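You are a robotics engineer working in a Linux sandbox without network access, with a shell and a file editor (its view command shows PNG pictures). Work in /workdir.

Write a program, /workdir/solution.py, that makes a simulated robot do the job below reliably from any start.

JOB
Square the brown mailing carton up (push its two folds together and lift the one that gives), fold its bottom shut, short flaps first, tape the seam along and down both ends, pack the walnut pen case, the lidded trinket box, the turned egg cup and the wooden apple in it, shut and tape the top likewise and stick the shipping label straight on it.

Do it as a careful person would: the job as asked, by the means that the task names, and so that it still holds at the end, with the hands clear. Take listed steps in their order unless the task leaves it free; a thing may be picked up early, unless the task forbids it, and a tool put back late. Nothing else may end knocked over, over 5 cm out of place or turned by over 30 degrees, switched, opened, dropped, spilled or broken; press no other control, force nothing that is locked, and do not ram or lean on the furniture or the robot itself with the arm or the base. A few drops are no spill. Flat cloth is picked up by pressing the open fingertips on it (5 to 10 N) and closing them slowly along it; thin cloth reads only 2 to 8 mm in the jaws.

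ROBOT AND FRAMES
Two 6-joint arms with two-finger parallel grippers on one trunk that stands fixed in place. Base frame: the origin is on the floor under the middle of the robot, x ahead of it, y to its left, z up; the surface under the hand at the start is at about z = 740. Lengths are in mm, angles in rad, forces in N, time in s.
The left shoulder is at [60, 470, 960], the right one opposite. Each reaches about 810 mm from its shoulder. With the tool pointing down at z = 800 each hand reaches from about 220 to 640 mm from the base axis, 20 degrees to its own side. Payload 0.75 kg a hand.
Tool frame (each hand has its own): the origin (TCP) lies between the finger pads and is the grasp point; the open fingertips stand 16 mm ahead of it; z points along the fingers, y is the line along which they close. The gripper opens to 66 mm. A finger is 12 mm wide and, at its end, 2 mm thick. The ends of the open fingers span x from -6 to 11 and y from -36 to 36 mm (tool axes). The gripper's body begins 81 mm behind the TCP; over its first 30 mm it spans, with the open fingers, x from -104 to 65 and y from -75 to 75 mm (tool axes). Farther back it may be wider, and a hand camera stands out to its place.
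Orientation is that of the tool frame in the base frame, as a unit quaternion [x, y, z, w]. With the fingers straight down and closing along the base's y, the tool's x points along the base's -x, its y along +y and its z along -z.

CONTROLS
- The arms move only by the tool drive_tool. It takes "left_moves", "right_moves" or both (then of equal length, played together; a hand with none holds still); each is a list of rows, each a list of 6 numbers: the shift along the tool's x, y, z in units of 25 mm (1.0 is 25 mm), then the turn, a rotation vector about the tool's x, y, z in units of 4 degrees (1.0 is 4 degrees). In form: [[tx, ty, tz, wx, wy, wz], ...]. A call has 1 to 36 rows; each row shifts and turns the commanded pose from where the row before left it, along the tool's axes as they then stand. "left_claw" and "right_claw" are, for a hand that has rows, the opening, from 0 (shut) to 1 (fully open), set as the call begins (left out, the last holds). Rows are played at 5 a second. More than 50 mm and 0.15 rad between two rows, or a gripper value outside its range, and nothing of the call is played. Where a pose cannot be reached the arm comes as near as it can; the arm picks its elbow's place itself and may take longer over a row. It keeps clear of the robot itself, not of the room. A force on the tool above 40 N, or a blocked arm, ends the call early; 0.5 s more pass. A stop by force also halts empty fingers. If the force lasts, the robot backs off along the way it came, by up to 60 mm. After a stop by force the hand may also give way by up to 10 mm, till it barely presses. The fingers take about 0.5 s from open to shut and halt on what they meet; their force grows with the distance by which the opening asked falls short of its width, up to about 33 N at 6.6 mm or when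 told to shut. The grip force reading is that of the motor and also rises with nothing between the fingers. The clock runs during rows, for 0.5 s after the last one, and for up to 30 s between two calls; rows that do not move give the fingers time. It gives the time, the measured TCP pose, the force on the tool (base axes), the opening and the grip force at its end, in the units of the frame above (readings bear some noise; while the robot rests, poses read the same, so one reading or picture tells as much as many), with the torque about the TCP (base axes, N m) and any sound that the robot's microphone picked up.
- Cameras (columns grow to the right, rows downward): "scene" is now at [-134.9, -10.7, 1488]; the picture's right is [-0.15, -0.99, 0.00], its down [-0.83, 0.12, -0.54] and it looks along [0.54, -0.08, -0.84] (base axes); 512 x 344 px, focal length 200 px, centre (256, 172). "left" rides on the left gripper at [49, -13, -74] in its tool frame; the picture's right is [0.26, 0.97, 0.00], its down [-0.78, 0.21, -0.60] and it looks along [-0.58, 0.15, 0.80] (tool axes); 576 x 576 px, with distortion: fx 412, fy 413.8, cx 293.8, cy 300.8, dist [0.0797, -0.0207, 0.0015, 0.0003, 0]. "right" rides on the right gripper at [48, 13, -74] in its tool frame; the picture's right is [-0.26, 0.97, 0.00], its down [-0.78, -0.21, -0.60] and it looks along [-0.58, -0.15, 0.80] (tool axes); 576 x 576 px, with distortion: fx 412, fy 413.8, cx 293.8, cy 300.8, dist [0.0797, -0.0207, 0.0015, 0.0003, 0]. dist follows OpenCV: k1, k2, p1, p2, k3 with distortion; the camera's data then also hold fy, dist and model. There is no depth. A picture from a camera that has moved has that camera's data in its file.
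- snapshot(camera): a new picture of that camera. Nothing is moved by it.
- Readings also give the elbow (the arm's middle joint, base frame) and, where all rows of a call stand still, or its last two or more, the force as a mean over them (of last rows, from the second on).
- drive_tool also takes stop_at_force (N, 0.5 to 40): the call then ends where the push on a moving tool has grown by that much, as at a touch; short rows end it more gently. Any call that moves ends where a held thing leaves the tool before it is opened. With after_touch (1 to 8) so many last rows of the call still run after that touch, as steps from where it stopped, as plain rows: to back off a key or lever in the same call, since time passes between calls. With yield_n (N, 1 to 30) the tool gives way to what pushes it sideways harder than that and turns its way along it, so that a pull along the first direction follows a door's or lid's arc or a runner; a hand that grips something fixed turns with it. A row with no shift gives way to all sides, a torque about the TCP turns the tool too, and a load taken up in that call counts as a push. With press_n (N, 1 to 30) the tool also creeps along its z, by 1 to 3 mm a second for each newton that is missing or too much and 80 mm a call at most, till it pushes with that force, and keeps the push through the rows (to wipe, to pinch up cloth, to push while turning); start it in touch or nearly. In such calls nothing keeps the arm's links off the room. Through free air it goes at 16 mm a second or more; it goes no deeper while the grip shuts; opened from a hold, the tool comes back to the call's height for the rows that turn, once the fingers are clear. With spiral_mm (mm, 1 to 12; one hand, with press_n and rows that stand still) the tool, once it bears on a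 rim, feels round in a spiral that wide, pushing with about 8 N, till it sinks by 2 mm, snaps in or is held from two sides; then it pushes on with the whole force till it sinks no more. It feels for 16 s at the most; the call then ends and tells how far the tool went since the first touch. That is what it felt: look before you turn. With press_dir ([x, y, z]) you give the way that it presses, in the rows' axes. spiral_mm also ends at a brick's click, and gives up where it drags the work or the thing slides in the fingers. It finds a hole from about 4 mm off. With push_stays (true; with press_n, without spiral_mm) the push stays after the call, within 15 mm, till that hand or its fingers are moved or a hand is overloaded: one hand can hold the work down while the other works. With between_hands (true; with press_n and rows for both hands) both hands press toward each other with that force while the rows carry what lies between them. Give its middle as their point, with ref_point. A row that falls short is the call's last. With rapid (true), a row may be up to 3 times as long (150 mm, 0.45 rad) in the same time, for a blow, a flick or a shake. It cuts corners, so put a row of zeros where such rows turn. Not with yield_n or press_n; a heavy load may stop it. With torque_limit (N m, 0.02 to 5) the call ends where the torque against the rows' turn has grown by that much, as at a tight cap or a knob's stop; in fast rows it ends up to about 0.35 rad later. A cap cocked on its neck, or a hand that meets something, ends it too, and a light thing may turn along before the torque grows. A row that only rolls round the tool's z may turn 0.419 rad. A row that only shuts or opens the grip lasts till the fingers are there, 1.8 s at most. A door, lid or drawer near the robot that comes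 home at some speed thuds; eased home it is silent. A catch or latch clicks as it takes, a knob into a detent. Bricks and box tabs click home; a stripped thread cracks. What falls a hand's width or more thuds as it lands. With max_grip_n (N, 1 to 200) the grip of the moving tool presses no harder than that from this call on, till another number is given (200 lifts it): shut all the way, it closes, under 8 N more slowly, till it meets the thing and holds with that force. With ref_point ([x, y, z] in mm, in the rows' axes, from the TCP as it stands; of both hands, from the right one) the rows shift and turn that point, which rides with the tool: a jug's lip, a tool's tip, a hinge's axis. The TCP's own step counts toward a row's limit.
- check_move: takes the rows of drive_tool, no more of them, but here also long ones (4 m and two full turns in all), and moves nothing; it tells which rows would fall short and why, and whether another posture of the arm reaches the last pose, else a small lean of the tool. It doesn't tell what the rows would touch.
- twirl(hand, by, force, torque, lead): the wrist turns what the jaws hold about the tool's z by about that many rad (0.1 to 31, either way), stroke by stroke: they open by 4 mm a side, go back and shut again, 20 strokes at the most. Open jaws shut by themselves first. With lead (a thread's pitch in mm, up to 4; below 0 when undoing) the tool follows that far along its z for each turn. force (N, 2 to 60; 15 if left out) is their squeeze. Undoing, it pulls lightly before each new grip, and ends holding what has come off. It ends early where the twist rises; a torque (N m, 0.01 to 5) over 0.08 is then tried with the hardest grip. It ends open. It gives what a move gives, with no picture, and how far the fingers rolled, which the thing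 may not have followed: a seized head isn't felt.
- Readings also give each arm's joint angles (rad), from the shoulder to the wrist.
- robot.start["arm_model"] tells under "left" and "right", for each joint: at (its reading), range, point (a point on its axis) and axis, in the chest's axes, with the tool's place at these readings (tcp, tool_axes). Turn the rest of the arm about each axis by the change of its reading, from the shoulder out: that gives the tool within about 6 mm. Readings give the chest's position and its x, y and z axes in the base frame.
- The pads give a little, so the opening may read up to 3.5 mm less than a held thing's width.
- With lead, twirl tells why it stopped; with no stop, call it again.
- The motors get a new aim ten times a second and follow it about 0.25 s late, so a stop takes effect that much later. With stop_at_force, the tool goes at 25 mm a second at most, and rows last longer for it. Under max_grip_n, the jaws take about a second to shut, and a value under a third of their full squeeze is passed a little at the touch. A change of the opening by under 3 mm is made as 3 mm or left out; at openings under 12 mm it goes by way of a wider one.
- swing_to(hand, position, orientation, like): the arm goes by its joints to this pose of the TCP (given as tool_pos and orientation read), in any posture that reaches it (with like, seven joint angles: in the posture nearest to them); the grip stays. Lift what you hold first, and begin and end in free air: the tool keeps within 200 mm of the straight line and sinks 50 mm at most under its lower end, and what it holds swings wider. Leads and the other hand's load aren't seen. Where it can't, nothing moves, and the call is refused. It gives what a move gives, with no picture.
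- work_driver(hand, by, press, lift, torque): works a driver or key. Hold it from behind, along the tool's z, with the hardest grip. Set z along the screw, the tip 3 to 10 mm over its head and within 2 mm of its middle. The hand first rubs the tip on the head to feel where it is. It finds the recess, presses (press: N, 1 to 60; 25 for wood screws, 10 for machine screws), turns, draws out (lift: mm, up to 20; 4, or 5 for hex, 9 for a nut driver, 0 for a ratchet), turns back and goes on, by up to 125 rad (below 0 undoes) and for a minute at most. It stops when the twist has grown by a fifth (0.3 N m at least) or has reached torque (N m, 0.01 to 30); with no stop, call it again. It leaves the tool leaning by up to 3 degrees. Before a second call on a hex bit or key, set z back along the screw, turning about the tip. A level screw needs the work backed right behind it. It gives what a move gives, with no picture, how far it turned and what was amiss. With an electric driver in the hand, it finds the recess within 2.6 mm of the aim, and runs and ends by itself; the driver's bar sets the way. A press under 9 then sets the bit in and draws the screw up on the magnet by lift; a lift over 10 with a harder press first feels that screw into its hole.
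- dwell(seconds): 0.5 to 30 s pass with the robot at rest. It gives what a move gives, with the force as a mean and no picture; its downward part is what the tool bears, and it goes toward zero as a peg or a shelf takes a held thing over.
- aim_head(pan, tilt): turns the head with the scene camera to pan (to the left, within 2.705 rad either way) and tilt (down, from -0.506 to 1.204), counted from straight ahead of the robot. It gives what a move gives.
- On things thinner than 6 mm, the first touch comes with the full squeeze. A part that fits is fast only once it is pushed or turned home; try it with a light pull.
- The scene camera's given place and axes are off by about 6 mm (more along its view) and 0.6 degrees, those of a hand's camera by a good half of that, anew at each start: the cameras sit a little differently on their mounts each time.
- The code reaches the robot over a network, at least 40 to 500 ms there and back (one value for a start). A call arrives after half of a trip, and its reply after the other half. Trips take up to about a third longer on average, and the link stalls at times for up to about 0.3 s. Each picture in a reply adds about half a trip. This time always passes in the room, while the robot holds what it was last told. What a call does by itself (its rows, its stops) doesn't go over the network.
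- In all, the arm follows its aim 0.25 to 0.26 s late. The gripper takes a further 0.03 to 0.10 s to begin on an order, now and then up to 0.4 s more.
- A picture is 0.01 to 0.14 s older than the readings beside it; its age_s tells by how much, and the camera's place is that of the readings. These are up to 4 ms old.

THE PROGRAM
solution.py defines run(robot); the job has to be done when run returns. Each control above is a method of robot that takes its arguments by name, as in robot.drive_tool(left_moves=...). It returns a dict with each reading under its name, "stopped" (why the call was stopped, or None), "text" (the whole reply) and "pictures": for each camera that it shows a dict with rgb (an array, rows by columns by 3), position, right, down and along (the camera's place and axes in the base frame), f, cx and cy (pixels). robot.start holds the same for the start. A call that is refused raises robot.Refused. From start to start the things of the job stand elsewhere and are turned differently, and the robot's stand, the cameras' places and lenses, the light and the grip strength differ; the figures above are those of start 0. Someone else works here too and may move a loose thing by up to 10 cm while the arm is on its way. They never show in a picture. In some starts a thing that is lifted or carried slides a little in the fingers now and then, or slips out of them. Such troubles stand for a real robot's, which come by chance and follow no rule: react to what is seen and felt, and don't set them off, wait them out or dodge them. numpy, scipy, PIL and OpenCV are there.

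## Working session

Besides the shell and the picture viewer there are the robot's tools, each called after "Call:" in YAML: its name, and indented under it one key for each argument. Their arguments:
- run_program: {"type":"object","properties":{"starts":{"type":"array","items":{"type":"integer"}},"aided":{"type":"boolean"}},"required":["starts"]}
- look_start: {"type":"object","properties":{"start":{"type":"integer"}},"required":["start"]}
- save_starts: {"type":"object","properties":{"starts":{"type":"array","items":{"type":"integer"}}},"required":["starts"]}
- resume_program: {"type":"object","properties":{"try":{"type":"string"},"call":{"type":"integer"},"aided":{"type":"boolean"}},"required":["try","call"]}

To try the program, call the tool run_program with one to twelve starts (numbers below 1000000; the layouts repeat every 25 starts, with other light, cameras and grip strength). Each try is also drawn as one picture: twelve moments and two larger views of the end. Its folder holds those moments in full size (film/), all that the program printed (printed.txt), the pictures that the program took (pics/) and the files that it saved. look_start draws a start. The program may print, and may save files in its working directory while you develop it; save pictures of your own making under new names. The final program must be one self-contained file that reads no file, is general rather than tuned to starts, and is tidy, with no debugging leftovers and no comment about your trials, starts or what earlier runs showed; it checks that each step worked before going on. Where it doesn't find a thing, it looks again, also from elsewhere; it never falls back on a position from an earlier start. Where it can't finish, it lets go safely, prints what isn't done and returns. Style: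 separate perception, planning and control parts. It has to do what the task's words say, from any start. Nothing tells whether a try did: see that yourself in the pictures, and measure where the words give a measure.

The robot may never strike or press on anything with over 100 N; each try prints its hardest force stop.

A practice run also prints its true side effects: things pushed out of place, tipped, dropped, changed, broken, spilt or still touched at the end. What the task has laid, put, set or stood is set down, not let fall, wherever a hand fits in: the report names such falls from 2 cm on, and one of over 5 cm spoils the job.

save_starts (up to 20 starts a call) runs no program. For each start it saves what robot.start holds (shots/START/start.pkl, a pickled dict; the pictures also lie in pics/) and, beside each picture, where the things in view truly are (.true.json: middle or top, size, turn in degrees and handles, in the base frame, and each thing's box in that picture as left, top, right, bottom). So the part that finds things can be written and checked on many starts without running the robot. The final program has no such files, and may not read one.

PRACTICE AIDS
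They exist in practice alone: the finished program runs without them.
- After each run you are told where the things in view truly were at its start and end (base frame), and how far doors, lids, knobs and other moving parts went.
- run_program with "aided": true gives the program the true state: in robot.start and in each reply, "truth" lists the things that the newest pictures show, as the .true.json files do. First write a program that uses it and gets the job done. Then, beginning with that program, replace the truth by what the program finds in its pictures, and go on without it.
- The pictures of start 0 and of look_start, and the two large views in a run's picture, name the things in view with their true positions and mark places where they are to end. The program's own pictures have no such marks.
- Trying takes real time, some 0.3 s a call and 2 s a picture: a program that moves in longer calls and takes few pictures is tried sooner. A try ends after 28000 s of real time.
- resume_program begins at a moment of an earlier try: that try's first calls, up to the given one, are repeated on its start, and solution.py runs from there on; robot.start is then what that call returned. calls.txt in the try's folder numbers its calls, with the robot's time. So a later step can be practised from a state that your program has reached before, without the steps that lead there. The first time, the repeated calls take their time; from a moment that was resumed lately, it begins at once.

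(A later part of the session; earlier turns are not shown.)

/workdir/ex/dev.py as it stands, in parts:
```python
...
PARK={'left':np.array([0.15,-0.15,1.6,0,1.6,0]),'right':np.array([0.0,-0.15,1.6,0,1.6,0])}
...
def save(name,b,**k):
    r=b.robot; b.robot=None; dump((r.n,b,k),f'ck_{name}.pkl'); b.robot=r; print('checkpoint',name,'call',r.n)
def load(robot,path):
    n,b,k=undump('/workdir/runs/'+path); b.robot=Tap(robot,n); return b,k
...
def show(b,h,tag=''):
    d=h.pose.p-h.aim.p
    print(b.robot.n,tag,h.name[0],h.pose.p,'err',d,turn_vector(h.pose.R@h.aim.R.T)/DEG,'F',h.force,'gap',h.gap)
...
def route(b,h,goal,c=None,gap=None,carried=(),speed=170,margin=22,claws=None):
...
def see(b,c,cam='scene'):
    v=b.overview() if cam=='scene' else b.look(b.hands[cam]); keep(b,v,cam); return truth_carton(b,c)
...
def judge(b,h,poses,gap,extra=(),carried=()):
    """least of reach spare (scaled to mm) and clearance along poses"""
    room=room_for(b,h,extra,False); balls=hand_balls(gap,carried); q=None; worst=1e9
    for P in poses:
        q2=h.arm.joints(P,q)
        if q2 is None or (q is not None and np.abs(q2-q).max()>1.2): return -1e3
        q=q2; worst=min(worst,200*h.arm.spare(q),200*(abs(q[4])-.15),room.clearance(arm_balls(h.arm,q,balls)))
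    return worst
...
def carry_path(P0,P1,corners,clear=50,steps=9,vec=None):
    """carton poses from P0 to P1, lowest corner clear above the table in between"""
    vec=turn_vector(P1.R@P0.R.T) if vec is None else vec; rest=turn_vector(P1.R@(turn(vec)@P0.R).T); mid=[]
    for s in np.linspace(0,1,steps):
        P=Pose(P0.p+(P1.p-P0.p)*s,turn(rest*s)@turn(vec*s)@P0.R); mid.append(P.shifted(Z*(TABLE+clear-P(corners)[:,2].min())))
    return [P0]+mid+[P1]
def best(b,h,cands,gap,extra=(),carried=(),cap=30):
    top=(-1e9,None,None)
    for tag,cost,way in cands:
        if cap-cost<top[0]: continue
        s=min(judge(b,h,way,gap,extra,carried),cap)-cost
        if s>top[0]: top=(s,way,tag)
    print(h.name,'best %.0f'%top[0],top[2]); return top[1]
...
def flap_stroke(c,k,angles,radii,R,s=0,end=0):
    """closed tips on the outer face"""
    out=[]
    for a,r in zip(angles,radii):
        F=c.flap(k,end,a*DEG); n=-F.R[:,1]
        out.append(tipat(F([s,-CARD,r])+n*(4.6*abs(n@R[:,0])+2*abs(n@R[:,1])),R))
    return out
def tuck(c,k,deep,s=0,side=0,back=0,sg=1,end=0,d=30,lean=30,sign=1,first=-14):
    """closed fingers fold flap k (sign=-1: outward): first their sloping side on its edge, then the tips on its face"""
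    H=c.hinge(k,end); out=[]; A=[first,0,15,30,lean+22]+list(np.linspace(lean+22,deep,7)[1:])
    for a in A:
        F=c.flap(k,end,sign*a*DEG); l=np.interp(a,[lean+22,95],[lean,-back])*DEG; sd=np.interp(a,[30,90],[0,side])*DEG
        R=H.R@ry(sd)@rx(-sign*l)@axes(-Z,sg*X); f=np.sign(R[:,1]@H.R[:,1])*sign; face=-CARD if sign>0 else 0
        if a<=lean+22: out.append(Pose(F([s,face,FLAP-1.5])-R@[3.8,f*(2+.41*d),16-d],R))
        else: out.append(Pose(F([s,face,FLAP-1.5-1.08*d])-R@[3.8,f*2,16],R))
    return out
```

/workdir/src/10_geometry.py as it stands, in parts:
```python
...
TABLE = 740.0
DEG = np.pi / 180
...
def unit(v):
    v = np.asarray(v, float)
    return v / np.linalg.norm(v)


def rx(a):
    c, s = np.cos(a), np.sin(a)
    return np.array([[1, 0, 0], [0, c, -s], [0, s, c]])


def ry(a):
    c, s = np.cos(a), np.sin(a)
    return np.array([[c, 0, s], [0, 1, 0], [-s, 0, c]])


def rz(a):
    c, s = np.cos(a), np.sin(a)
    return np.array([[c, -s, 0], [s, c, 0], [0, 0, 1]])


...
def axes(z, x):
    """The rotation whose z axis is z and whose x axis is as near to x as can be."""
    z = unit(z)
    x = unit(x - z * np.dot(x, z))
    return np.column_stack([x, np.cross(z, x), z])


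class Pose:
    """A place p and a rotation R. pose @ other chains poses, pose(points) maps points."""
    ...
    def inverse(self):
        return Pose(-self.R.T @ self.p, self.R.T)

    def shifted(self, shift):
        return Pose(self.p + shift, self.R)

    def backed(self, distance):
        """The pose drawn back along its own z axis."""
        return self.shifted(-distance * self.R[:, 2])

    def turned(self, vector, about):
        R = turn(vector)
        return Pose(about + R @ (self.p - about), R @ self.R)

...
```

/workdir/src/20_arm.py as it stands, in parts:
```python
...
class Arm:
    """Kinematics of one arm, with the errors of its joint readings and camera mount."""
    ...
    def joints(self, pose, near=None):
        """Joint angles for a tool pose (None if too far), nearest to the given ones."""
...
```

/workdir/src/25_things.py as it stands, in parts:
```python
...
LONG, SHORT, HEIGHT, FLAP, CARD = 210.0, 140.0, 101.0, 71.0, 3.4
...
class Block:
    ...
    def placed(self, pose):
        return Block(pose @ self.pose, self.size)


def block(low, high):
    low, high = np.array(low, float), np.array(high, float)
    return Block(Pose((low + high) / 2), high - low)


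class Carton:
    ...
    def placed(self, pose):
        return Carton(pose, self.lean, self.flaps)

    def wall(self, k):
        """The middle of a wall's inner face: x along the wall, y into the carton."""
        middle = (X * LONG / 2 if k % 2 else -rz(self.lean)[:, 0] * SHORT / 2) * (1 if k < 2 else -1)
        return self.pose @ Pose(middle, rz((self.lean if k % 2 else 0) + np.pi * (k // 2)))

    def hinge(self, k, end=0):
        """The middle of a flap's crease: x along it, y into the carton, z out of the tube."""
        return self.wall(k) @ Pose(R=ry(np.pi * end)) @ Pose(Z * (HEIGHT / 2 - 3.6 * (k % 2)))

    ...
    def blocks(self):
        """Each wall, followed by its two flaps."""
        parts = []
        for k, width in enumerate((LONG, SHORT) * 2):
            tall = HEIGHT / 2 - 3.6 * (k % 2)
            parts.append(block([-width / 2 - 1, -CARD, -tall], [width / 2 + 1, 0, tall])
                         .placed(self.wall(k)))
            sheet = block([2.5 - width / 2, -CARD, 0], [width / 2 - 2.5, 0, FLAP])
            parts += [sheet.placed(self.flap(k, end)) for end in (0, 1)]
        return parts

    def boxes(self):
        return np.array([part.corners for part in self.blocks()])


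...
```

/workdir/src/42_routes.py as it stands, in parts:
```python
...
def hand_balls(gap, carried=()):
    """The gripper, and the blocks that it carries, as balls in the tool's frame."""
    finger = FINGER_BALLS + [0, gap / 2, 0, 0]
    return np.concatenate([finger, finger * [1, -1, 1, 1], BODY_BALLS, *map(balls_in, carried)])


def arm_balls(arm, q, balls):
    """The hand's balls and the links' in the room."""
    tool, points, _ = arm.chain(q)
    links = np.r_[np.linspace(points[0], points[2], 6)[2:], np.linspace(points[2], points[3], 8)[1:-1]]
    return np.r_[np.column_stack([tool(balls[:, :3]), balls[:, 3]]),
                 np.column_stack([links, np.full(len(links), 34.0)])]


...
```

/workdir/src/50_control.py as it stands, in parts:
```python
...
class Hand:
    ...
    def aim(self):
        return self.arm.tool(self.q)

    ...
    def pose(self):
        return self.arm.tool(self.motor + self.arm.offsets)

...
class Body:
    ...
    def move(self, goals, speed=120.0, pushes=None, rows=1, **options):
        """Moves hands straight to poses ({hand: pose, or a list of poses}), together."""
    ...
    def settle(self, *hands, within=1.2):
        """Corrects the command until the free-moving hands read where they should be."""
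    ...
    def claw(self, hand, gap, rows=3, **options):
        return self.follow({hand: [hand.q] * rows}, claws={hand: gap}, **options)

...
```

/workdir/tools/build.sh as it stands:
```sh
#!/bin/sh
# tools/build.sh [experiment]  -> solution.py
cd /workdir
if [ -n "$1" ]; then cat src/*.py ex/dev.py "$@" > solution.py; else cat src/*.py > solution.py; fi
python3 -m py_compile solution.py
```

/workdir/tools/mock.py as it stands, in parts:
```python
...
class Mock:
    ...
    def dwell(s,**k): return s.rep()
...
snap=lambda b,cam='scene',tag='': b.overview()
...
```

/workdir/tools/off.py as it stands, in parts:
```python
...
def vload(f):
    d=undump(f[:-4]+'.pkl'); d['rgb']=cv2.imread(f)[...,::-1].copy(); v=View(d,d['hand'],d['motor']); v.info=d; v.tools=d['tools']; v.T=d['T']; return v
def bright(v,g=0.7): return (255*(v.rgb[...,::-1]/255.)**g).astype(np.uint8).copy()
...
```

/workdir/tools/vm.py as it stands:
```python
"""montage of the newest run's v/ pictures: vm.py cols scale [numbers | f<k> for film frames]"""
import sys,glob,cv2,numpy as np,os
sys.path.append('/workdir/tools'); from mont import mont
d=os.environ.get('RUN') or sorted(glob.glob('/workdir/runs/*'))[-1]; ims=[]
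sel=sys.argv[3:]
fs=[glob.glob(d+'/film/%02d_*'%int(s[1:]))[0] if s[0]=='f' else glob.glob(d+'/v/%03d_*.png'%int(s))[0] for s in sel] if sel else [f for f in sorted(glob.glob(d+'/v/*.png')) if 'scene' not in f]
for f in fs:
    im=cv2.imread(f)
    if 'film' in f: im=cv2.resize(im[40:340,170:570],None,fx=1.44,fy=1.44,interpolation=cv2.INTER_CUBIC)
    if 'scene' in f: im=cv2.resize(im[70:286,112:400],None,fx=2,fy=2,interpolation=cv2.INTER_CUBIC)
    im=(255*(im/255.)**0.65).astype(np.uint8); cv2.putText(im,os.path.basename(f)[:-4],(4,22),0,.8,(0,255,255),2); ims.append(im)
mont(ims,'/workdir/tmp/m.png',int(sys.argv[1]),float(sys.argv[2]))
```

View /workdir/tmp/m.png

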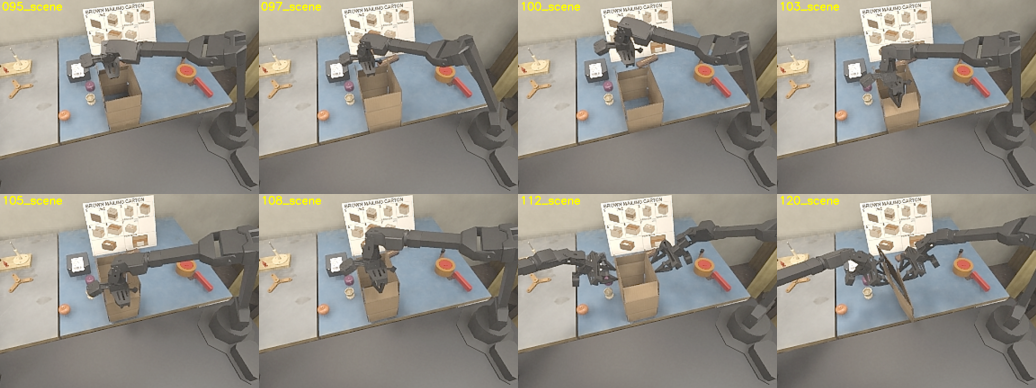

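```bash
cd /workdir
python3 - <<'E'
s=open('src/25_things.py').read()
s=s.replace("return self.wall(k) @ Pose(R=ry(np.pi * end)) @ Pose(Z * (HEIGHT / 2 - 3.6 * (k % 2)))",
"return (self.wall(k) @ Pose(R=ry(np.pi * end))\n                @ Pose([0, -CARD / 2, HEIGHT / 2 - 3.6 * (k % 2)]))")
s=s.replace("sheet = block([2.5 - width / 2, -CARD, 0], [width / 2 - 2.5, 0, FLAP])","sheet = block([2.5 - width / 2, -CARD / 2, 0], [width / 2 - 2.5, CARD / 2, FLAP])")
open('src/25_things.py','w').write(s)
s=open('ex/dev.py').read()
s=s[:s.index('def tuck(')]
s=s.replace("F([s,-CARD,r])+n*","F([s,-CARD/2,r])+n*")
s+='''
def pair(b,cl,cr,gap,extra=(),cap=25,keep=14):
    """best pair of ways, also clear of each other"""
    tops=[]
    for h,cands in ((b.left,cl),(b.right,cr)):
        sc=sorted(((min(judge(b,h,way,gap,extra),cap+15)-cost,tag,way) for tag,cost,way in cands),key=lambda t:-t[0])[:keep]
        tops.append([(s,tag,way,[arm_balls(h.arm,h.arm.joints(P),hand_balls(gap)) for P in way]) for s,tag,way in sc if s>-500])
    def apart(A,B): return min(np.min(np.linalg.norm(a[:,None,:3]-c[:,:3],axis=2)-a[:,3:]-c[:,3]) for a,c in zip(A,B))
    s,l,r,d=max(((min(l[0],r[0],apart(l[3],r[3]))+.1*(l[0]+r[0]),l,r,apart(l[3],r[3])) for l in tops[0] for r in tops[1]),key=lambda t:t[0])
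    print('pair L %.0f'%l[0],l[1],'R %.0f'%r[0],r[1],'apart %.0f'%d); return {b.left:l[2],b.right:r[2]}
def stand_up(b,c,P1):
    R=b.right; local=c.placed(Pose()); path=carry_path(c.pose,P1,local.boxes().reshape(-1,3),45)
    def cands():
        for sg in (1,-1):
            G=local.hinge(2)@Pose([0,0,-3],axes(-Z,sg*X)); g=path[0]@G; ax=unit(np.cross(Z,g.R[:,2]))
            yield sg,0,[g.backed(d).turned(ax*t*DEG,g.backed(d)([0,0,16])) for d,t in ((105,30),(50,18))]+[P@G for P in path]+[(P1@G).backed(100)]
    way=best(b,R,cands(),56)
    route(b,R,way[0],c,gap=56); b.move({R:way[1:3]},80); b.settle(R); b.claw(R,0)
    b.move({R:way[3]},60); b.move({R:way[4:-2]},120); b.move({R:way[-2].shifted(2*Z)},40); b.settle(R)
    b.claw(R,30); b.move({R:way[-1]},80); return see(b,c.placed(P1))
def face_way(c,k,A,rr,lean0,lean1,side,sg,end=0):
    H=c.hinge(k,end); out=[]
    for a,r in zip(A,rr):
        R=H.R@ry(side*DEG)@rx(np.interp(a,[30,100],[lean0,lean1])*DEG)@axes(-Z,sg*Y); out+=flap_stroke(c,k,[a],[r],R,0,end)
    return out
'''
open('ex/dev.py','w').write(s)
E
cat > ex/e15.py <<'E'
def run(robot):
    b,k=load(robot,'030_start4/ck_square.pkl'); c=k['c']; L,R=b.left,b.right
    route(b,L,PARK['left'],c)
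    c=stand_up(b,c,Pose([355,-65,TABLE+121.5],rz(155*DEG))); save('stand',b,c=c)
    A=[-25,-10,10,30,50,70,90,105,120,128,136,143,150]; rr=[56,52,46,41,36,31]+[27]*7
    others=[p for i,p in enumerate(c.blocks()) if i in (1,7)]
    def cands(kk):
        for l0,l1,side,sg in itertools.product((0,15,30),(-5,0,5,10),(-8,0,8),(1,-1)): yield (l0,l1,side,sg),abs(side)*.3,face_way(c,kk,A,rr,l0,l1,side,sg)
    W=pair(b,cands(1),cands(3),30,others)
    for h in W: route(b,h,W[h][0].shifted(20*Z),c,gap=30)
    b.move({h:W[h][:5] for h in W},40); see(b,c); b.move({h:W[h][5:7] for h in W},40); see(b,c)
    for j,hold in ((9,0),(9,30),(11,0),(13,0),(13,20)):
        b.move({h:W[h][6:j] for h in W},30); show(b,L); show(b,R); print('to',A[j-1],'hold',hold); see(b,c)
        if hold: b.robot.dwell(seconds=hold)
        b.move({h:W[h][j-2:3:-1] for h in W},40); c2=see(b,c)
    b.move({h:W[h][3].shifted(60*Z) for h in W}); b.robot.dwell(seconds=30); c=see(b,c); save('short',b,c=c)
E
sh tools/build.sh ex/e15.py && time python3 tools/mock.py
```

```text
right best 18 1
checkpoint stand call 96
pair L -3 (0, 5, 0, 1) R -1 (0, 10, 0, -1) apart 9Traceback (most recent call last):
  File "/workdir/tools/mock.py", line 54, in <module>
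    m=Mock(); run(m); print('mock ok, time',m.t)
              ~~~^^^
  File "<string>", line 1150, in run
  File "<string>", line 1030, in route
  File "<string>", line 784, in plan_route
Failed: the left arm finds no clear way to [228.  -7. 993.]

real	0m2.654s
user	0m2.747s
sys	0m0.073s
```

```bash
cd /workdir && sed -i 's/for h in W: route(b,h,W\[h\]\[0\].shifted(20\*Z),c,gap=30)/for h in (R,L): route(b,h,W[h][0].shifted(20*Z),c,gap=30)/' ex/e15.py && sh tools/build.sh ex/e15.py && time python3 tools/mock.py
```

```text
right best 18 1
checkpoint stand call 96
pair L -3 (0, 5, 0, 1) R -1 (0, 10, 0, -1) apart 9
to 120 hold 0
to 120 hold 30
to 136 hold 0
to 150 hold 0
to 150 hold 20
checkpoint short call 127
mock ok, time 62.79999999999998
real	0m2.275s
user	0m2.345s
sys	0m0.083s
```

Call:
resume_program:
  try: "030_start4"
  call: 78
  aided: true

```text
start 4: the program ran to its end; ended at 317 s after 42 calls; force stops 0; side effects: order carton right bottom is still touched; order carton left bottom is still touched; order carton back bottom is still touched; order carton front bottom is still touched; picture: runs/034_start4/film.png
truly, at the start (base frame, mm): brown mailing carton middle [405.0, -150.0, 742.0], turned -90.0 degrees; walnut pen case middle [667.0, -227.0, 753.0], turned -71.0 degrees; brown mailing carton inside top [360.0, -150.0, 813.0], turned -90.0 degrees; lidded trinket box middle [514.0, 12.0, 761.0], turned -66.0 degrees; turned egg cup middle [420.0, 12.0, 761.0], turned 89.0 degrees; wooden apple middle [360.0, 170.0, 760.0], turned -154.0 degrees; shipping label middle [598.0, 80.0, 815.0], turned -90.0 degrees; brown mailing carton front bottom flap middle [319.0, -150.0, 742.0], turned to 0.0 degrees (shut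 90.0, open 0.0); brown mailing carton back bottom flap middle [319.0, -290.0, 751.0], turned to 0.0 degrees (shut 90.0, open 0.0); brown mailing carton back wall middle [405.0, -290.0, 751.0], turned to 178.0 degrees (shut 90.0, open 0.0); brown mailing carton left bottom flap middle [323.0, -115.0, 748.0], turned to 0.0 degrees (shut 90.0, open 0.0); brown mailing carton left wall middle [405.0, -115.0, 748.0], turned to 2.0 degrees (shut 90.0, open 0.0); brown mailing carton front top flap middle [491.0, -150.0, 742.0], turned to 0.0 degrees (shut 90.0, open 0.0); brown mailing carton back top flap middle [491.0, -290.0, 751.0], turned to 0.0 degrees (shut 90.0, open 0.0); brown mailing carton left top flap middle [487.0, -115.0, 748.0], turned to 0.0 degrees (shut 90.0, open 0.0); red tape gun middle [434.0, -526.0, 769.0], turned 10.0 degrees
truly, at the end (base frame, mm): brown mailing carton middle [374.0, -8.0, 955.0], turned -177.0 degrees; walnut pen case middle [667.0, -227.0, 753.0], turned -71.0 degrees; lidded trinket box middle [517.0, 31.0, 761.0], turned -61.0 degrees; turned egg cup middle [424.0, 37.0, 761.0], turned 88.0 degrees; wooden apple middle [360.0, 170.0, 760.0], turned -154.0 degrees; shipping label middle [598.0, 80.0, 815.0], turned -90.0 degrees; brown mailing carton left bottom flap middle [442.0, -65.0, 1029.0], turned to 21.9 degrees (shut 90.0, open 0.0); brown mailing carton right bottom flap middle [248.0, -83.0, 1042.0], turned to 11.9 degrees (shut 90.0, open 0.0); brown mailing carton right wall middle [236.0, -77.0, 961.0], turned to 60.6 degrees (shut 90.0, open 0.0); brown mailing carton left wall middle [449.0, -68.0, 948.0], turned to 60.6 degrees (shut 90.0, open 0.0); brown mailing carton back bottom flap middle [317.0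, -144.0, 1040.0], turned to -6.7 degrees (shut 90.0, open 0.0); brown mailing carton front bottom flap middle [379.0, -3.0, 1040.0], turned to -13.3 degrees (shut 90.0, open 0.0); brown mailing carton back wall middle [312.0, -137.0, 954.0], turned to 119.4 degrees (shut 90.0, open 0.0); brown mailing carton right top flap middle [231.0, -74.0, 879.0], turned to -0.0 degrees (shut 90.0, open 0.0); brown mailing carton left top flap middle [445.0, -65.0, 866.0], turned to -1.4 degrees (shut 90.0, open 0.0); brown mailing carton back top flap middle [306.0, -133.0, 868.0], turned to 1.4 degrees (shut 90.0, open 0.0)
truly, parts that move: brown mailing carton front bottom flap turns from 90 (shut) to 0 (open) degrees: 0 at the start, -16.6 to 0.1 on the way, -13.3 at the end; brown mailing carton back bottom flap turns from 90 (shut) to 0 (open) degrees: 0 at the start, -15.2 to 1.5 on the way, -6.7 at the end; brown mailing carton back wall turns from 90 (shut) to 0 (open) degrees: 178 at the start, 88.1 to 178 on the way, 119.4 at the end; brown mailing carton left bottom flap turns from 90 (shut) to 0 (open) degrees: 0 at the start, 0 to 21.9 on the way, 21.9 at the end; brown mailing carton left wall turns from 90 (shut) to 0 (open) degrees: 2 at the start, 2 to 91.9 on the way, 60.6 at the end; brown mailing carton front top flap turns from 90 (shut) to 0 (open) degrees: 0 at the start, 0 to 1 on the way, 0.6 at the end; brown mailing carton back top flap turns from 90 (shut) to 0 (open) degrees: 0 at the start, -3.9 to 1.4 on the way, 1.4 at the end; brown mailing carton left top flap turns from 90 (shut) to 0 (open) degrees: 0 at the start, -2.1 to 1.3 on the way, -1.4 at the end
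0.8 11
96  l [258.8 -40.5 929.8] err [-18.6  -9.5  15.7] [-1.4 -0.3 -3.2] F [-1.7 -5.9  7.4] gap 29.6
96  r [ 443.7 -108.8  928.8] err [15.  -8.6 13.5] [ 1.1 -1.9 -3.1] F [ 7.3  2.2 17. ] gap 29.6
to 120 hold 0
97 carton [354.2 -74.7 861.3] x [-99.4 -10.5   0. ] z [  0.    0.1 100. ] lean 56.4 [[-12, 10, -15, 12], [0, 0, 0, 1]] miss 0.9 11
99 carton [351.6 -77.7 877.2] x [-99.6  -7.5  -4.1] z [-4.3  2.3 99.9] lean 58.5 [[-7, 12, -10, 15], [0, 0, 0, 1]] miss 0.5 11
100  l [257.  -41.6 930.7] err [-20.4 -10.6  16.6] [-1.7 -0.1 -3.5] F [-2.9 -5.2  8.2] gap 29.6
100  r [ 442.  -110.   927.3] err [13.3 -9.8 12.1] [ 0.4 -1.6 -3.6] F [ 6.4 -1.3 16.5] gap 30.4
to 120 hold 30
101 carton [350.5 -78.5 861.3] x [-99.5  -9.7   0. ] z [  0.   0. 100.] lean 56.1 [[-14, 10, -12, 11], [0, 0, -1, 1]] miss 0.8 11
104 carton [351.3 -80.5 878.1] x [-99.7  -5.9  -4.7] z [-4.9  3.6 99.8] lean 59.1 [[-7, 13, -8, 15], [0, 0, -1, 1]] miss 1.0 11
105  l [255.4 -39.9 926.4] err [-19.3 -10.1  18.3] [-1.8 -0.4 -3.5] F [-2.6 -7.   8.6] gap 29.3
105  r [ 441.8 -107.2  927.8] err [10.3 -5.7 18.7] [ 1.2 -1.5 -3.4] F [ 2.2 -0.6 24.1] gap 30.8
to 136 hold 0
106 carton [349.  -78.  861.2] x [-99.5 -10.1  -0.1] z [ -0.1   0.2 100. ] lean 56.1 [[-16, 10, -12, 11], [0, 0, -3, -2]] miss 0.6 11
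108 carton [349.6 -77.7 882.2] x [-99.8  -6.6   2.4] z [  2.5  -1.3 100. ] lean 58.6 [[-12, 13, -6, 20], [0, 0, -1, -2]] miss 0.7 11
109  l [256.6 -37.1 922.9] err [-14.5  -9.   19.5] [-1.7 -0.6 -3.3] F [-1.7 -5.   9.2] gap 29.6
109  r [ 442.4 -105.2  927.6] err [ 7.4 -2.  23.3] [ 1.3 -2.  -2.9] F [-4.8 -4.2 21.5] gap 30.8
to 150 hold 0
110 carton [351.5 -72.8 861.1] x [-99.4 -10.8  -0. ] z [ -0.1   0.2 100. ] lean 56.3 [[-16, 10, -15, 11], [0, 0, -3, -1]] miss 0.3 11
112 carton [348.9 -76.2 885.6] x [-99.5  -8.4   4.7] z [ 4.9 -1.9 99.9] lean 57.5 [[-14, 12, -7, 21], [0, 0, 0, -1]] miss 0.7 11
113  l [250.9 -40.5 927.2] err [-20.2 -12.4  23.8] [-2.2 -0.7 -3.4] F [-4.5 -4.7 12.1] gap 29.6
113  r [ 436.6 -101.7  927.4] err [ 1.6  1.5 23.1] [ 1.4 -1.4 -2.8] F [-6.7 -3.7 21.7] gap 31.2
to 150 hold 20
114 carton [344.3 -72.4 863.5] x [-99.  -14.1   2.1] z [  2.3  -1.  100. ] lean 54.7 [[-17, 8, -14, 12], [0, 0, -3, -1]] miss 0.8 11
117 carton [349.1 -76.3 885.1] x [-99.7  -7.2   4.3] z [ 4.5 -2.4 99.9] lean 57.8 [[-14, 12, -7, 21], [0, 0, 1, -1]] miss 0.7 11
120 carton [349.3 -70.8 954.6] x [-99.6  -6.3   6. ] z [ 6.2 -3.5 99.7] lean 60.6 [[-13, 12, -7, 22], [0, 0, 1, -1]] miss 0.5 11
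checkpoint short call 120
```

```bash
cd /workdir && head -7 runs/034_start4/printed.txt; python3 tools/vm.py 3 0.6 $(ls runs/034_start4/v/*.png | head -3 | sed 's/.*\/\([0-9]*\)_.*/\1/')
```

```text
right best 18 1
89 carton [355.9 -66.9 861.4] x [-90.9  41.6  -0. ] z [  0.   0. 100.] lean 90.1 [[0, 1, 1, 0], [0, 0, 0, 1]] miss 0.7 11
checkpoint stand call 89
pair L -3 (0, 5, 0, 1) R -1 (0, 10, 0, -1) apart 8
93 carton [351.9 -82.8 861.3] x [-100.     1.4   -0. ] z [ -0.  -0. 100.] lean 64.3 [[-6, 11, -2, 18], [0, 0, 0, 1]] miss 0.8 11
95 carton [354.1 -74.7 861.4] x [-99.5 -10.2  -0. ] z [ -0.    0.1 100. ] lean 56.7 [[-12, 8, -13, 14], [0, 0, 0, 1]] miss 0.8 11
96  l [258.8 -40.5 929.8] err [-18.6  -9.5  15.7] [-1.4 -0.3 -3.2] F [-1.7 -5.9  7.4] gap 29.6
```

View /workdir/tmp/m.png

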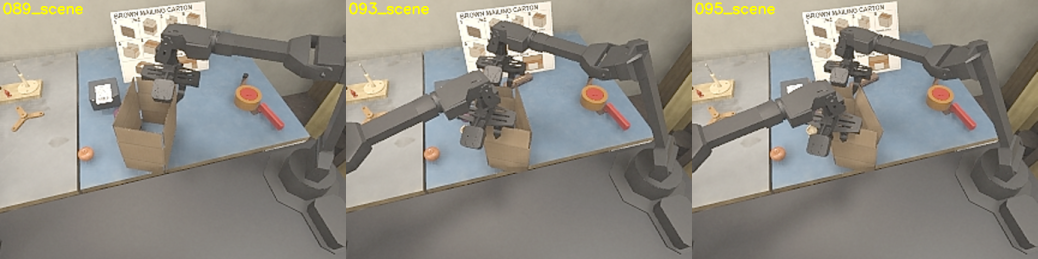

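```bash
cd /workdir && cat > ex/e15.py <<'E'
def run(robot):
    b,k=load(robot,'034_start4/ck_stand.pkl'); c=k['c']; L,R=b.left,b.right
    A=[-25,-15,-10,-5,0,5,10,20,30,50,70,90]; rr=np.interp(A,[-25,-10,10,30,50,70,90],[56,52,46,41,36,31,27])
    W={L:face_way(c,1,A,rr,0,5,0,1),R:face_way(c,3,A,rr,0,10,0,-1)}
    for h in (R,L): route(b,h,W[h][0].shifted(20*Z),c,gap=30); see(b,c)
    for j in range(9):
        b.move({h:W[h][j] for h in W},40); print(A[j],*[(c.pose.inverse()(h.pose([3.8,0,16])),h.force) for h in W]); c2=see(b,c)
        if abs(c2.lean/DEG-90)>8: break
    snap(b,'left'); snap(b,'right')
E
sh tools/build.sh ex/e15.py && time python3 tools/mock.py
```

```text
-25 (array([136.6,  -0.1, 102.4]), array([-0.5, -0.3,  0.1])) (array([-135.7,    0.5,  107.5]), array([ 0.3,  0.8, -0.7]))
-15 (array([123.9,  -0.5,  96.4]), array([-0.5, -0.3,  0.1])) (array([-123.9,   -0.6,  109. ]), array([ 0.3,  0.8, -0.7]))
-10 (array([119.3,  -0.5,  96.5]), array([-0.5, -0.3,  0.1])) (array([-119.3,   -0.5,  109.1]), array([ 0.3,  0.8, -0.7]))
-5 (array([114.8,  -0.6,  96.2]), array([-0.5, -0.3,  0.1])) (array([-114.7,   -0.5,  108.6]), array([ 0.3,  0.8, -0.7]))
0 (array([110.5,  -0.6,  95.4]), array([-0.5, -0.3,  0.1])) (array([-110.4,   -0.5,  107.7]), array([ 0.3,  0.8, -0.7]))
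5 (array([106.3,  -0.7,  94.2]), array([-0.5, -0.3,  0.1])) (array([-106.2,   -0.5,  106.5]), array([ 0.3,  0.8, -0.7]))
10 (array([102.3,  -0.7,  92.7]), array([-0.5, -0.3,  0.1])) (array([-102.2,   -0.4,  104.9]), array([ 0.3,  0.8, -0.7]))
20 (array([95. , -0.8, 89.2]), array([-0.5, -0.3,  0.1])) (array([-94.8,  -0.4, 101.3]), array([ 0.3,  0.8, -0.7]))
30 (array([88.7, -0.9, 84.6]), array([-0.5, -0.3,  0.1])) (array([-88.5,  -0.4,  96.6]), array([ 0.3,  0.8, -0.7]))
mock ok, time 18.5
real	0m0.998s
user	0m0.904s
sys	0m0.155s
```

Call:
resume_program:
  try: "034_start4"
  call: 89
  aided: true

```text
start 4: the program ran to its end; ended at 216 s after 24 calls; force stops 0; side effects: order carton left bottom is still touched; order carton right bottom is still touched; picture: runs/035_start4/film.png
truly, at the start (base frame, mm): brown mailing carton middle [405.0, -150.0, 742.0], turned -90.0 degrees; walnut pen case middle [667.0, -227.0, 753.0], turned -71.0 degrees; brown mailing carton inside top [360.0, -150.0, 813.0], turned -90.0 degrees; lidded trinket box middle [514.0, 12.0, 761.0], turned -66.0 degrees; turned egg cup middle [420.0, 12.0, 761.0], turned 89.0 degrees; wooden apple middle [360.0, 170.0, 760.0], turned -154.0 degrees; shipping label middle [598.0, 80.0, 815.0], turned -90.0 degrees; brown mailing carton front bottom flap middle [319.0, -150.0, 742.0], turned to 0.0 degrees (shut 90.0, open 0.0); brown mailing carton back bottom flap middle [319.0, -290.0, 751.0], turned to 0.0 degrees (shut 90.0, open 0.0); brown mailing carton back wall middle [405.0, -290.0, 751.0], turned to 178.0 degrees (shut 90.0, open 0.0); brown mailing carton left bottom flap middle [323.0, -115.0, 748.0], turned to 0.0 degrees (shut 90.0,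 open 0.0); brown mailing carton left wall middle [405.0, -115.0, 748.0], turned to 2.0 degrees (shut 90.0, open 0.0); brown mailing carton front top flap middle [491.0, -150.0, 742.0], turned to 0.0 degrees (shut 90.0, open 0.0); brown mailing carton back top flap middle [491.0, -290.0, 751.0], turned to 0.0 degrees (shut 90.0, open 0.0); brown mailing carton left top flap middle [487.0, -115.0, 748.0], turned to 0.0 degrees (shut 90.0, open 0.0); red tape gun middle [434.0, -526.0, 769.0], turned 10.0 degrees
truly, at the end (base frame, mm): brown mailing carton middle [373.0, -30.0, 861.0], turned 168.0 degrees; walnut pen case middle [667.0, -227.0, 753.0], turned -71.0 degrees; brown mailing carton inside top [358.0, -100.0, 906.0], turned 168.0 degrees; lidded trinket box middle [517.0, 31.0, 761.0], turned -61.0 degrees; wooden apple middle [360.0, 170.0, 760.0], turned -154.0 degrees; brown mailing carton left bottom flap middle [436.0, -112.0, 942.0], turned to 16.8 degrees (shut 90.0, open 0.0); brown mailing carton right bottom flap middle [242.0, -74.0, 943.0], turned to 10.3 degrees (shut 90.0, open 0.0); brown mailing carton front bottom flap middle [373.0, -29.0, 948.0], turned to -1.7 degrees (shut 90.0, open 0.0); brown mailing carton left wall middle [445.0, -117.0, 861.0], turned to 75.3 degrees (shut 90.0, open 0.0); brown mailing carton right wall middle [236.0, -72.0, 861.0], turned to 75.3 degrees (shut 90.0, open 0.0); brown mailing carton back bottom flap middle [309.0, -159.0, 948.0], turned to 0.1 degrees (shut 90.0, open 0.0); brown mailing carton back wall middle [309.0, -159.0, 861.0], turned to 104.7 degrees (shut 90.0, open 0.0); brown mailing carton right top flap middle [236.0, -71.0, 779.0], turned to -0.0 degrees (shut 90.0, open 0.0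); brown mailing carton left top flap middle [444.0, -117.0, 779.0], turned to 1.3 degrees (shut 90.0, open 0.0); brown mailing carton front top flap middle [372.0, -30.0, 775.0], turned to 0.8 degrees (shut 90.0, open 0.0); brown mailing carton back top flap middle [309.0, -157.0, 775.0], turned to 1.9 degrees (shut 90.0, open 0.0)
truly, parts that move: brown mailing carton front bottom flap turns from 90 (shut) to 0 (open) degrees: 0 at the start, -1.7 to 0.1 on the way, -1.7 at the end; brown mailing carton back bottom flap turns from 90 (shut) to 0 (open) degrees: 0 at the start, 0 to 1.5 on the way, 0.1 at the end; brown mailing carton back wall turns from 90 (shut) to 0 (open) degrees: 178 at the start, 88.1 to 178 on the way, 104.7 at the end; brown mailing carton left bottom flap turns from 90 (shut) to 0 (open) degrees: 0 at the start, 0 to 16.8 on the way, 16.8 at the end; brown mailing carton left wall turns from 90 (shut) to 0 (open) degrees: 2 at the start, 2 to 91.9 on the way, 75.3 at the end; brown mailing carton front top flap turns from 90 (shut) to 0 (open) degrees: 0 at the start, 0 to 1 on the way, 0.8 at the end; brown mailing carton back top flap turns from 90 (shut) to 0 (open) degrees: 0 at the start, 0 to 1.9 on the way, 1.9 at the end; brown mailing carton left top flap turns from 90 (shut) to 0 (open) degrees: 0 at the start, 0 to 1.3 on the way, 1.3 at the end
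lean 90.1 [[0, 1, 1, 0], [0, 0, 0, 1]] miss 0.7 11
-25 (array([135.5,  -1.1,  98.8]), array([ 2.1, -5.7,  1.8])) (array([-134.8,    0.1,   94.1]), array([6.8, 6.3, 1.1]))
95 carton [355.9 -66.9 861.4] x [-90.9  41.6  -0. ] z [  0.   0. 100.] lean 90.1 [[0, 1, 1, 0], [0, 0, 0, 1]] miss 0.7 11
-15 (array([125.6,  -1. ,  99.5]), array([-1.9,  4.5, -1. ])) (array([-125.4,   -0.3,   96. ]), array([5.7, 4.8, 0.9]))
97 carton [355.9 -66.9 861.4] x [-90.9  41.6  -0. ] z [  0.   0. 100.] lean 90.1 [[0, 1, 1, 0], [0, 0, 0, 1]] miss 0.7 11
-10 (array([120.3,  -1.5,  99.7]), array([-2.7,  5.5, -1. ])) (array([-122.1,    0.1,   96.2]), array([ 5.3,  4.7, -0.4]))
99 carton [355.9 -66.8 861.4] x [-91.   41.5  -0. ] z [  0.    0.1 100. ] lean 90.1 [[0, 1, 1, 0], [0, 0, 0, 1]] miss 0.7 11
-5 (array([116.6,  -1. ,  98.7]), array([-2.2,  5.9, -1.7])) (array([-117.9,    1.1,   96.9]), array([6.3, 5. , 0.9]))
101 carton [353.9 -66.5 861.4] x [-91.   41.4   0. ] z [ -0.  -0. 100.] lean 90.0 [[0, 2, 1, 2], [0, 0, 0, 1]] miss 0.7 11
0 (array([114. ,   0.7,  98.7]), array([-3.1,  6.9, -1.2])) (array([-115.4,    2.1,   96.9]), array([6.4, 4.4, 1.8]))
103 carton [353.7 -67.7 861.7] x [-91.1  41.2   0.1] z [ -0.1  -0.3 100. ] lean 89.7 [[0, 3, 1, 4], [0, 0, 0, 1]] miss 0.6 11
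5 (array([110.3,   1.2,  98.5]), array([-3.3,  6.6, -0.1])) (array([-114. ,    2.2,   96.5]), array([6.9, 4.2, 1.5]))
105 carton [353.6 -68.3 861.7] x [-91.3  40.9   0.1] z [ -0.   -0.3 100. ] lean 89.4 [[0, 6, 1, 5], [0, 0, 1, 1]] miss 0.5 11
10 (array([107.7,   2.2,  97.5]), array([-3.4,  7.5, -0.2])) (array([-110.8,    2.4,   96.4]), array([6.7, 4.2, 2.7]))
107 carton [353.5 -68.9 861.4] x [-91.3  40.7   0. ] z [  0.1   0.1 100. ] lean 89.1 [[0, 8, 1, 8], [0, 0, 1, 1]] miss 0.7 11
20 (array([104.3,   6.8,  92.1]), array([-4.1,  7.7, -0.8])) (array([-105.8,    3.2,   95.1]), array([7.4, 5.4, 4. ]))
109 carton [351.1 -78.8 861.3] x [-94.5  32.6   0. ] z [  0.  -0. 100.] lean 83.4 [[0, 10, 1, 13], [0, 0, 2, 1]] miss 0.7 11
30 (array([99.4,  7.8, 88. ]), array([-7. ,  8.2,  0.2])) (array([-102.3,    3.6,   94.3]), array([8.2, 4.3, 5.2]))
111 carton [347.5 -92.7 861.3] x [-98.   19.7   0.1] z [  0.1  -0.1 100. ] lean 75.3 [[-2, 10, 0, 17], [0, 0, 2, 1]] miss 0.7 11
112 snap left  bbf=0 btf=2 bw=105 fbf=-2 ftf=1 lbf=17 ltf=1 lw=75 rbf=10 rtf=-0 rw=75 ('c', [373.0, -30.0, 861.0], 168.0, 90)
113 snap right  bbf=0 btf=2 bw=105 fbf=-2 ftf=1 lbf=17 ltf=1 lw=75 rbf=10 rtf=-0 rw=75 ('c', [373.0, -30.0, 861.0], 168.0, 90)
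```

```bash
cd /workdir
python3 - <<'E'
s=open('ex/dev.py').read()
s=s[:s.index('def face_way(')]
s+='''def face_way(c,k,A,rr,lean0,lean1,side,sg,end=0):
    H=c.hinge(k,end); out=[]
    for a,r in zip(A,rr):
        R=H.R@ry(side*DEG)@rx(np.clip(85-a,lean1,lean0)*DEG)@axes(-Z,sg*Y); out+=flap_stroke(c,k,[a],[r],R,0,end)
    return out
'''
open('ex/dev.py','w').write(s)
E
cat > ex/e15.py <<'E'
def run(robot):
    b,k=load(robot,'030_start4/ck_square.pkl'); c=k['c']; L,R=b.left,b.right
    route(b,L,PARK['left'],c)
    c=stand_up(b,c,Pose([345,-110,TABLE+121.5],rz(-90*DEG))); save('stand',b,c=c)
    A=[-25,-10,10,30,50,70,90,105,120,128,136,143,150]; rr=[50,48,46,44,40,35,30]+[27]*6
    others=[p for i,p in enumerate(c.blocks()) if i in (1,7)]
    def cands(kk):
        for l1,sg in itertools.product((0,5,10),(1,-1)): yield (l1,sg),0,face_way(c,kk,A,rr,80,l1,0,sg)
    W=pair(b,cands(3),cands(1),30,others)
    for h in (R,L): route(b,h,W[h][0],c,gap=30)
    for i,j in ((0,3),(3,4),(4,5),(5,7)):
        b.move({h:W[h][i:j] for h in W},80,rows=6); print(A[j-1],*[(np.round(h.pose.p-h.aim.p),h.force) for h in W]); c2=see(b,c)
        if abs(c2.lean/DEG-90)>8: return
    for j,hold in ((9,0),(9,30),(11,0),(13,0),(13,20)):
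        b.move({h:W[h][6:j] for h in W},30); print('to',A[j-1],'hold',hold,*[(np.round(h.pose.p-h.aim.p),h.force) for h in W]); see(b,c)
        if hold: b.robot.dwell(seconds=hold)
        b.move({h:W[h][j-2:5:-1]+[W[h][6].shifted(25*Z)] for h in W},40); c2=see(b,c)
    b.move({h:W[h][6].shifted(90*Z) for h in W}); b.robot.dwell(seconds=30); c=see(b,c); save('short',b,c=c)
E
sh tools/build.sh ex/e15.py && time python3 tools/mock.py | grep -v array
```

```text
right best 18 -1
checkpoint stand call 96
pair L -1 (10, -1) R -3 (5, 1) apart 23
checkpoint short call 132
mock ok, time 65.89999999999999
real	0m1.648s
user	0m1.690s
sys	0m0.104s
```

Call:
resume_program:
  try: "030_start4"
  call: 78
  aided: true

```text
start 4: the program ran to its end; ended at 320 s after 46 calls; force stops 0; side effects: none; picture: runs/036_start4/film.png
truly, at the start (base frame, mm): brown mailing carton middle [405.0, -150.0, 742.0], turned -90.0 degrees; walnut pen case middle [667.0, -227.0, 753.0], turned -71.0 degrees; brown mailing carton inside top [360.0, -150.0, 813.0], turned -90.0 degrees; lidded trinket box middle [514.0, 12.0, 761.0], turned -66.0 degrees; turned egg cup middle [420.0, 12.0, 761.0], turned 89.0 degrees; wooden apple middle [360.0, 170.0, 760.0], turned -154.0 degrees; shipping label middle [598.0, 80.0, 815.0], turned -90.0 degrees; brown mailing carton front bottom flap middle [319.0, -150.0, 742.0], turned to 0.0 degrees (shut 90.0, open 0.0); brown mailing carton back bottom flap middle [319.0, -290.0, 751.0], turned to 0.0 degrees (shut 90.0, open 0.0); brown mailing carton back wall middle [405.0, -290.0, 751.0], turned to 178.0 degrees (shut 90.0, open 0.0); brown mailing carton left bottom flap middle [323.0, -115.0, 748.0], turned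 to 0.0 degrees (shut 90.0, open 0.0); brown mailing carton left wall middle [405.0, -115.0, 748.0], turned to 2.0 degrees (shut 90.0, open 0.0); brown mailing carton front top flap middle [491.0, -150.0, 742.0], turned to 0.0 degrees (shut 90.0, open 0.0); brown mailing carton back top flap middle [491.0, -290.0, 751.0], turned to 0.0 degrees (shut 90.0, open 0.0); brown mailing carton left top flap middle [487.0, -115.0, 748.0], turned to 0.0 degrees (shut 90.0, open 0.0); red tape gun middle [434.0, -526.0, 769.0], turned 10.0 degrees
truly, at the end (base frame, mm): brown mailing carton middle [272.0, -144.0, 861.0], turned -90.0 degrees; walnut pen case middle [667.0, -227.0, 753.0], turned -71.0 degrees; brown mailing carton inside top [343.0, -144.0, 906.0], turned -90.0 degrees; lidded trinket box middle [517.0, 31.0, 761.0], turned -61.0 degrees; turned egg cup middle [424.0, 37.0, 761.0], turned 88.0 degrees; wooden apple middle [360.0, 170.0, 760.0], turned -154.0 degrees; shipping label middle [598.0, 80.0, 815.0], turned -90.0 degrees; brown mailing carton left bottom flap middle [343.0, -61.0, 935.0], turned to 40.8 degrees (shut 90.0, open 0.0); brown mailing carton right bottom flap middle [344.0, -219.0, 922.0], turned to 67.1 degrees (shut 90.0, open 0.0); brown mailing carton front bottom flap middle [272.0, -144.0, 948.0], turned to -0.3 degrees (shut 90.0, open 0.0); brown mailing carton back bottom flap middle [415.0, -145.0, 948.0], turned to 1.4 degrees (shut 90.0, open 0.0); brown mailing carton left wall middle [344.0, -38.0, 861.0], turned to 89.4 degrees (shut 90.0, open 0.0); brown mailing carton back wall middle [415.0, -145.0, 861.0], turned to 90.6 degrees (shut 90.0, open 0.0); brown mailing carton left top flap middle [344.0, -39.0, 779.0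], turned to 1.3 degrees (shut 90.0, open 0.0); brown mailing carton front top flap middle [272.0, -144.0, 775.0], turned to -0.3 degrees (shut 90.0, open 0.0); brown mailing carton back top flap middle [414.0, -145.0, 775.0], turned to 1.7 degrees (shut 90.0, open 0.0)
truly, parts that move: brown mailing carton front bottom flap turns from 90 (shut) to 0 (open) degrees: 0 at the start, -0.6 to 0.3 on the way, -0.3 at the end; brown mailing carton back bottom flap turns from 90 (shut) to 0 (open) degrees: 0 at the start, 0 to 1.5 on the way, 1.4 at the end; brown mailing carton back wall turns from 90 (shut) to 0 (open) degrees: 178 at the start, 88.1 to 178 on the way, 90.6 at the end; brown mailing carton left bottom flap turns from 90 (shut) to 0 (open) degrees: 0 at the start, 0 to 78.2 on the way, 40.8 at the end; brown mailing carton left wall turns from 90 (shut) to 0 (open) degrees: 2 at the start, 2 to 91.9 on the way, 89.4 at the end; brown mailing carton front top flap turns from 90 (shut) to 0 (open) degrees: 0 at the start, -0.3 to 3 on the way, -0.3 at the end; brown mailing carton back top flap turns from 90 (shut) to 0 (open) degrees: 0 at the start, 0 to 1.7 on the way, 1.7 at the end; brown mailing carton left top flap turns from 90 (shut) to 0 (open) degrees: 0 at the start, 0 to 1.3 on the way, 1.3 at the end
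ay([2., 0., 4.]), array([-1.1, -0.9,  6. ]))
97 carton [ 345.4 -112.   861.3] x [   0.9 -100.     0. ] z [ -0.1   0.  100. ] lean 89.7 [[0, 48, 1, 41], [0, 0, 0, 1]] miss 0.8 11
90 (array([ 3., -2., 10.]), array([-1.8,  3.6,  3.9])) (array([0., 5., 5.]), array([-1.3,  1.5,  4.9]))
99 carton [ 344.  -112.   861.4] x [   1.2 -100.     0. ] z [ -0.   0. 100.] lean 89.7 [[0, 83, 1, 72], [0, 0, 0, 1]] miss 0.7 10
to 120 hold 0 (array([-1., -4., 17.]), array([ 3.9, -7.5,  6.5])) (array([-2.,  7.,  3.]), array([0.2, 4.3, 5.7]))
101 carton [ 341.9 -113.5  861.2] x [   1.1 -100.     0. ] z [ -0.1   0.  100. ] lean 88.6 [[0, 109, 1, 78], [0, 0, 0, 1]] miss 0.8 10
103 carton [ 344.  -120.8  861.3] x [   2.  -100.    -0.1] z [  0.1  -0.1 100. ] lean 88.2 [[0, 58, 1, 43], [0, 0, 0, 1]] miss 0.8 10
to 120 hold 30 (array([-1., -4., 18.]), array([ 4.1, -7.2,  7. ])) (array([-2.,  5.,  2.]), array([0.5, 3. , 5.2]))
105 carton [ 343.5 -120.9  861.4] x [   1.9 -100.    -0. ] z [ -0.  -0. 100.] lean 88.2 [[0, 107, 1, 74], [0, 0, 0, 1]] miss 0.7 10
108 carton [ 345.3 -128.5  861.3] x [   1.5 -100.    -0. ] z [ -0.1  -0.  100. ] lean 88.3 [[0, 67, 1, 41], [0, 0, 0, 1]] miss 0.7 10
to 136 hold 0 (array([-1., -6., 22.]), array([ 3.8, -8.3,  8.7])) (array([-1.,  5.,  4.]), array([ 1.1,  3.4, 14.8]))
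110 carton [ 344.5 -128.5  861.4] x [   1.6 -100.     0. ] z [ -0.1   0.  100. ] lean 88.3 [[0, 110, 1, 72], [0, 0, 0, 1]] miss 0.7 10
112 carton [ 346.  -133.4  861.3] x [   1.7 -100.     0.1] z [  0.1   0.1 100. ] lean 88.2 [[0, 67, 1, 41], [0, 0, 0, 1]] miss 0.8 10
to 150 hold 0 (array([ 0., -6., 27.]), array([ 2.4, -5.6,  9.4])) (array([-2.,  9.,  9.]), array([ 0.2,  5. , 19.3]))
114 carton [ 345.7 -133.5  861.4] x [   1.7 -100.    -0.1] z [ -0.1  -0.1 100. ] lean 88.2 [[0, 108, 1, 63], [0, 0, 0, 1]] miss 0.8 10
116 carton [ 349.4 -138.7  861.3] x [   1.5 -100.    -0.1] z [ -0.   -0.1 100. ] lean 88.5 [[0, 67, 1, 41], [0, 0, 0, 1]] miss 0.7 10
to 150 hold 20 (array([ 0., -5., 24.]), array([ 2.6, -4.3, 10. ])) (array([-1.,  8.,  9.]), array([ 2.5,  4.8, 18.9]))
118 carton [ 348.4 -138.8  861.3] x [   1.5 -100.    -0.1] z [  0.   -0.1 100. ] lean 88.5 [[0, 106, 1, 50], [0, 0, 0, 1]] miss 0.7 10
121 carton [ 351.2 -143.2  861.4] x [   1.4 -100.     0.1] z [ -0.1   0.1 100. ] lean 89.4 [[0, 68, 1, 41], [0, 0, 0, 1]] miss 0.7 10
124 carton [ 351.2 -143.2  861.3] x [   1.4 -100.     0.1] z [ -0.1   0.1 100. ] lean 89.4 [[0, 67, 1, 41], [0, 0, 0, 1]] miss 0.7 10
checkpoint short call 124
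```

```bash
cd /workdir && cat > tmp/a.py <<'E'
exec(open('tools/off.py').read())
ims=[]
for n in (99,114):
    v=vload(glob.glob('runs/036_start4/v/%03d_*.png'%n)[0]); k=4
    im=cv2.resize(bright(v,.55),None,fx=k,fy=k,interpolation=cv2.INTER_CUBIC); ims.append(im[100*k:230*k,160*k:290*k])
    for h,P in v.tools.items(): print(n,h,P.p,P.R[:,2]*100,Arm(h).joints(P))
cv2.imwrite('tmp/m.png',np.hstack(ims))
E
python3 tmp/a.py; sed -n 98,102p runs/036_start4/calls.txt; head -5 runs/036_start4/printed.txt
```

```text
99 left [347.2 -36.9 937.6] [  1.4 -19.3 -98.1] [ 1.   0.7  0.8  0.1  1.4 -0.5]
99 right [ 345.6 -186.9  930.8] [  1.6  10.6 -99.4] [0.7 0.2 1.8 0.1 1.1 2.3]
114 left [344.4 -29.8 930.9] [  2.3 -22.  -97.5] [ 1.   0.7  1.   0.1  1.3 -0.6]
114 right [ 343.8 -195.1  912.2] [  0.7  11.2 -99.4] [0.7 0.2 1.9 0.1 1.  2.3]
98 209.7 s drive_tool
99 209.9 s snapshot
100 211.4 s drive_tool
101 211.7 s snapshot
102 213.7 s drive_tool
right best 18 -1
88 carton [ 344.8 -110.4  861.4] x [   0.9 -100.    -0. ] z [ -0.1  -0.  100. ] lean 90.1 [[0, 2, 1, 0], [0, 0, 0, 1]] miss 0.7 10
checkpoint stand call 88
pair L -1 (10, -1) R -3 (5, 1) apart 23
10 (array([3., 1., 3.]), array([-0.6,  1.8,  0.1])) (array([ 2., -3.,  1.]), array([-1.2, -2.7, -0.8]))
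```

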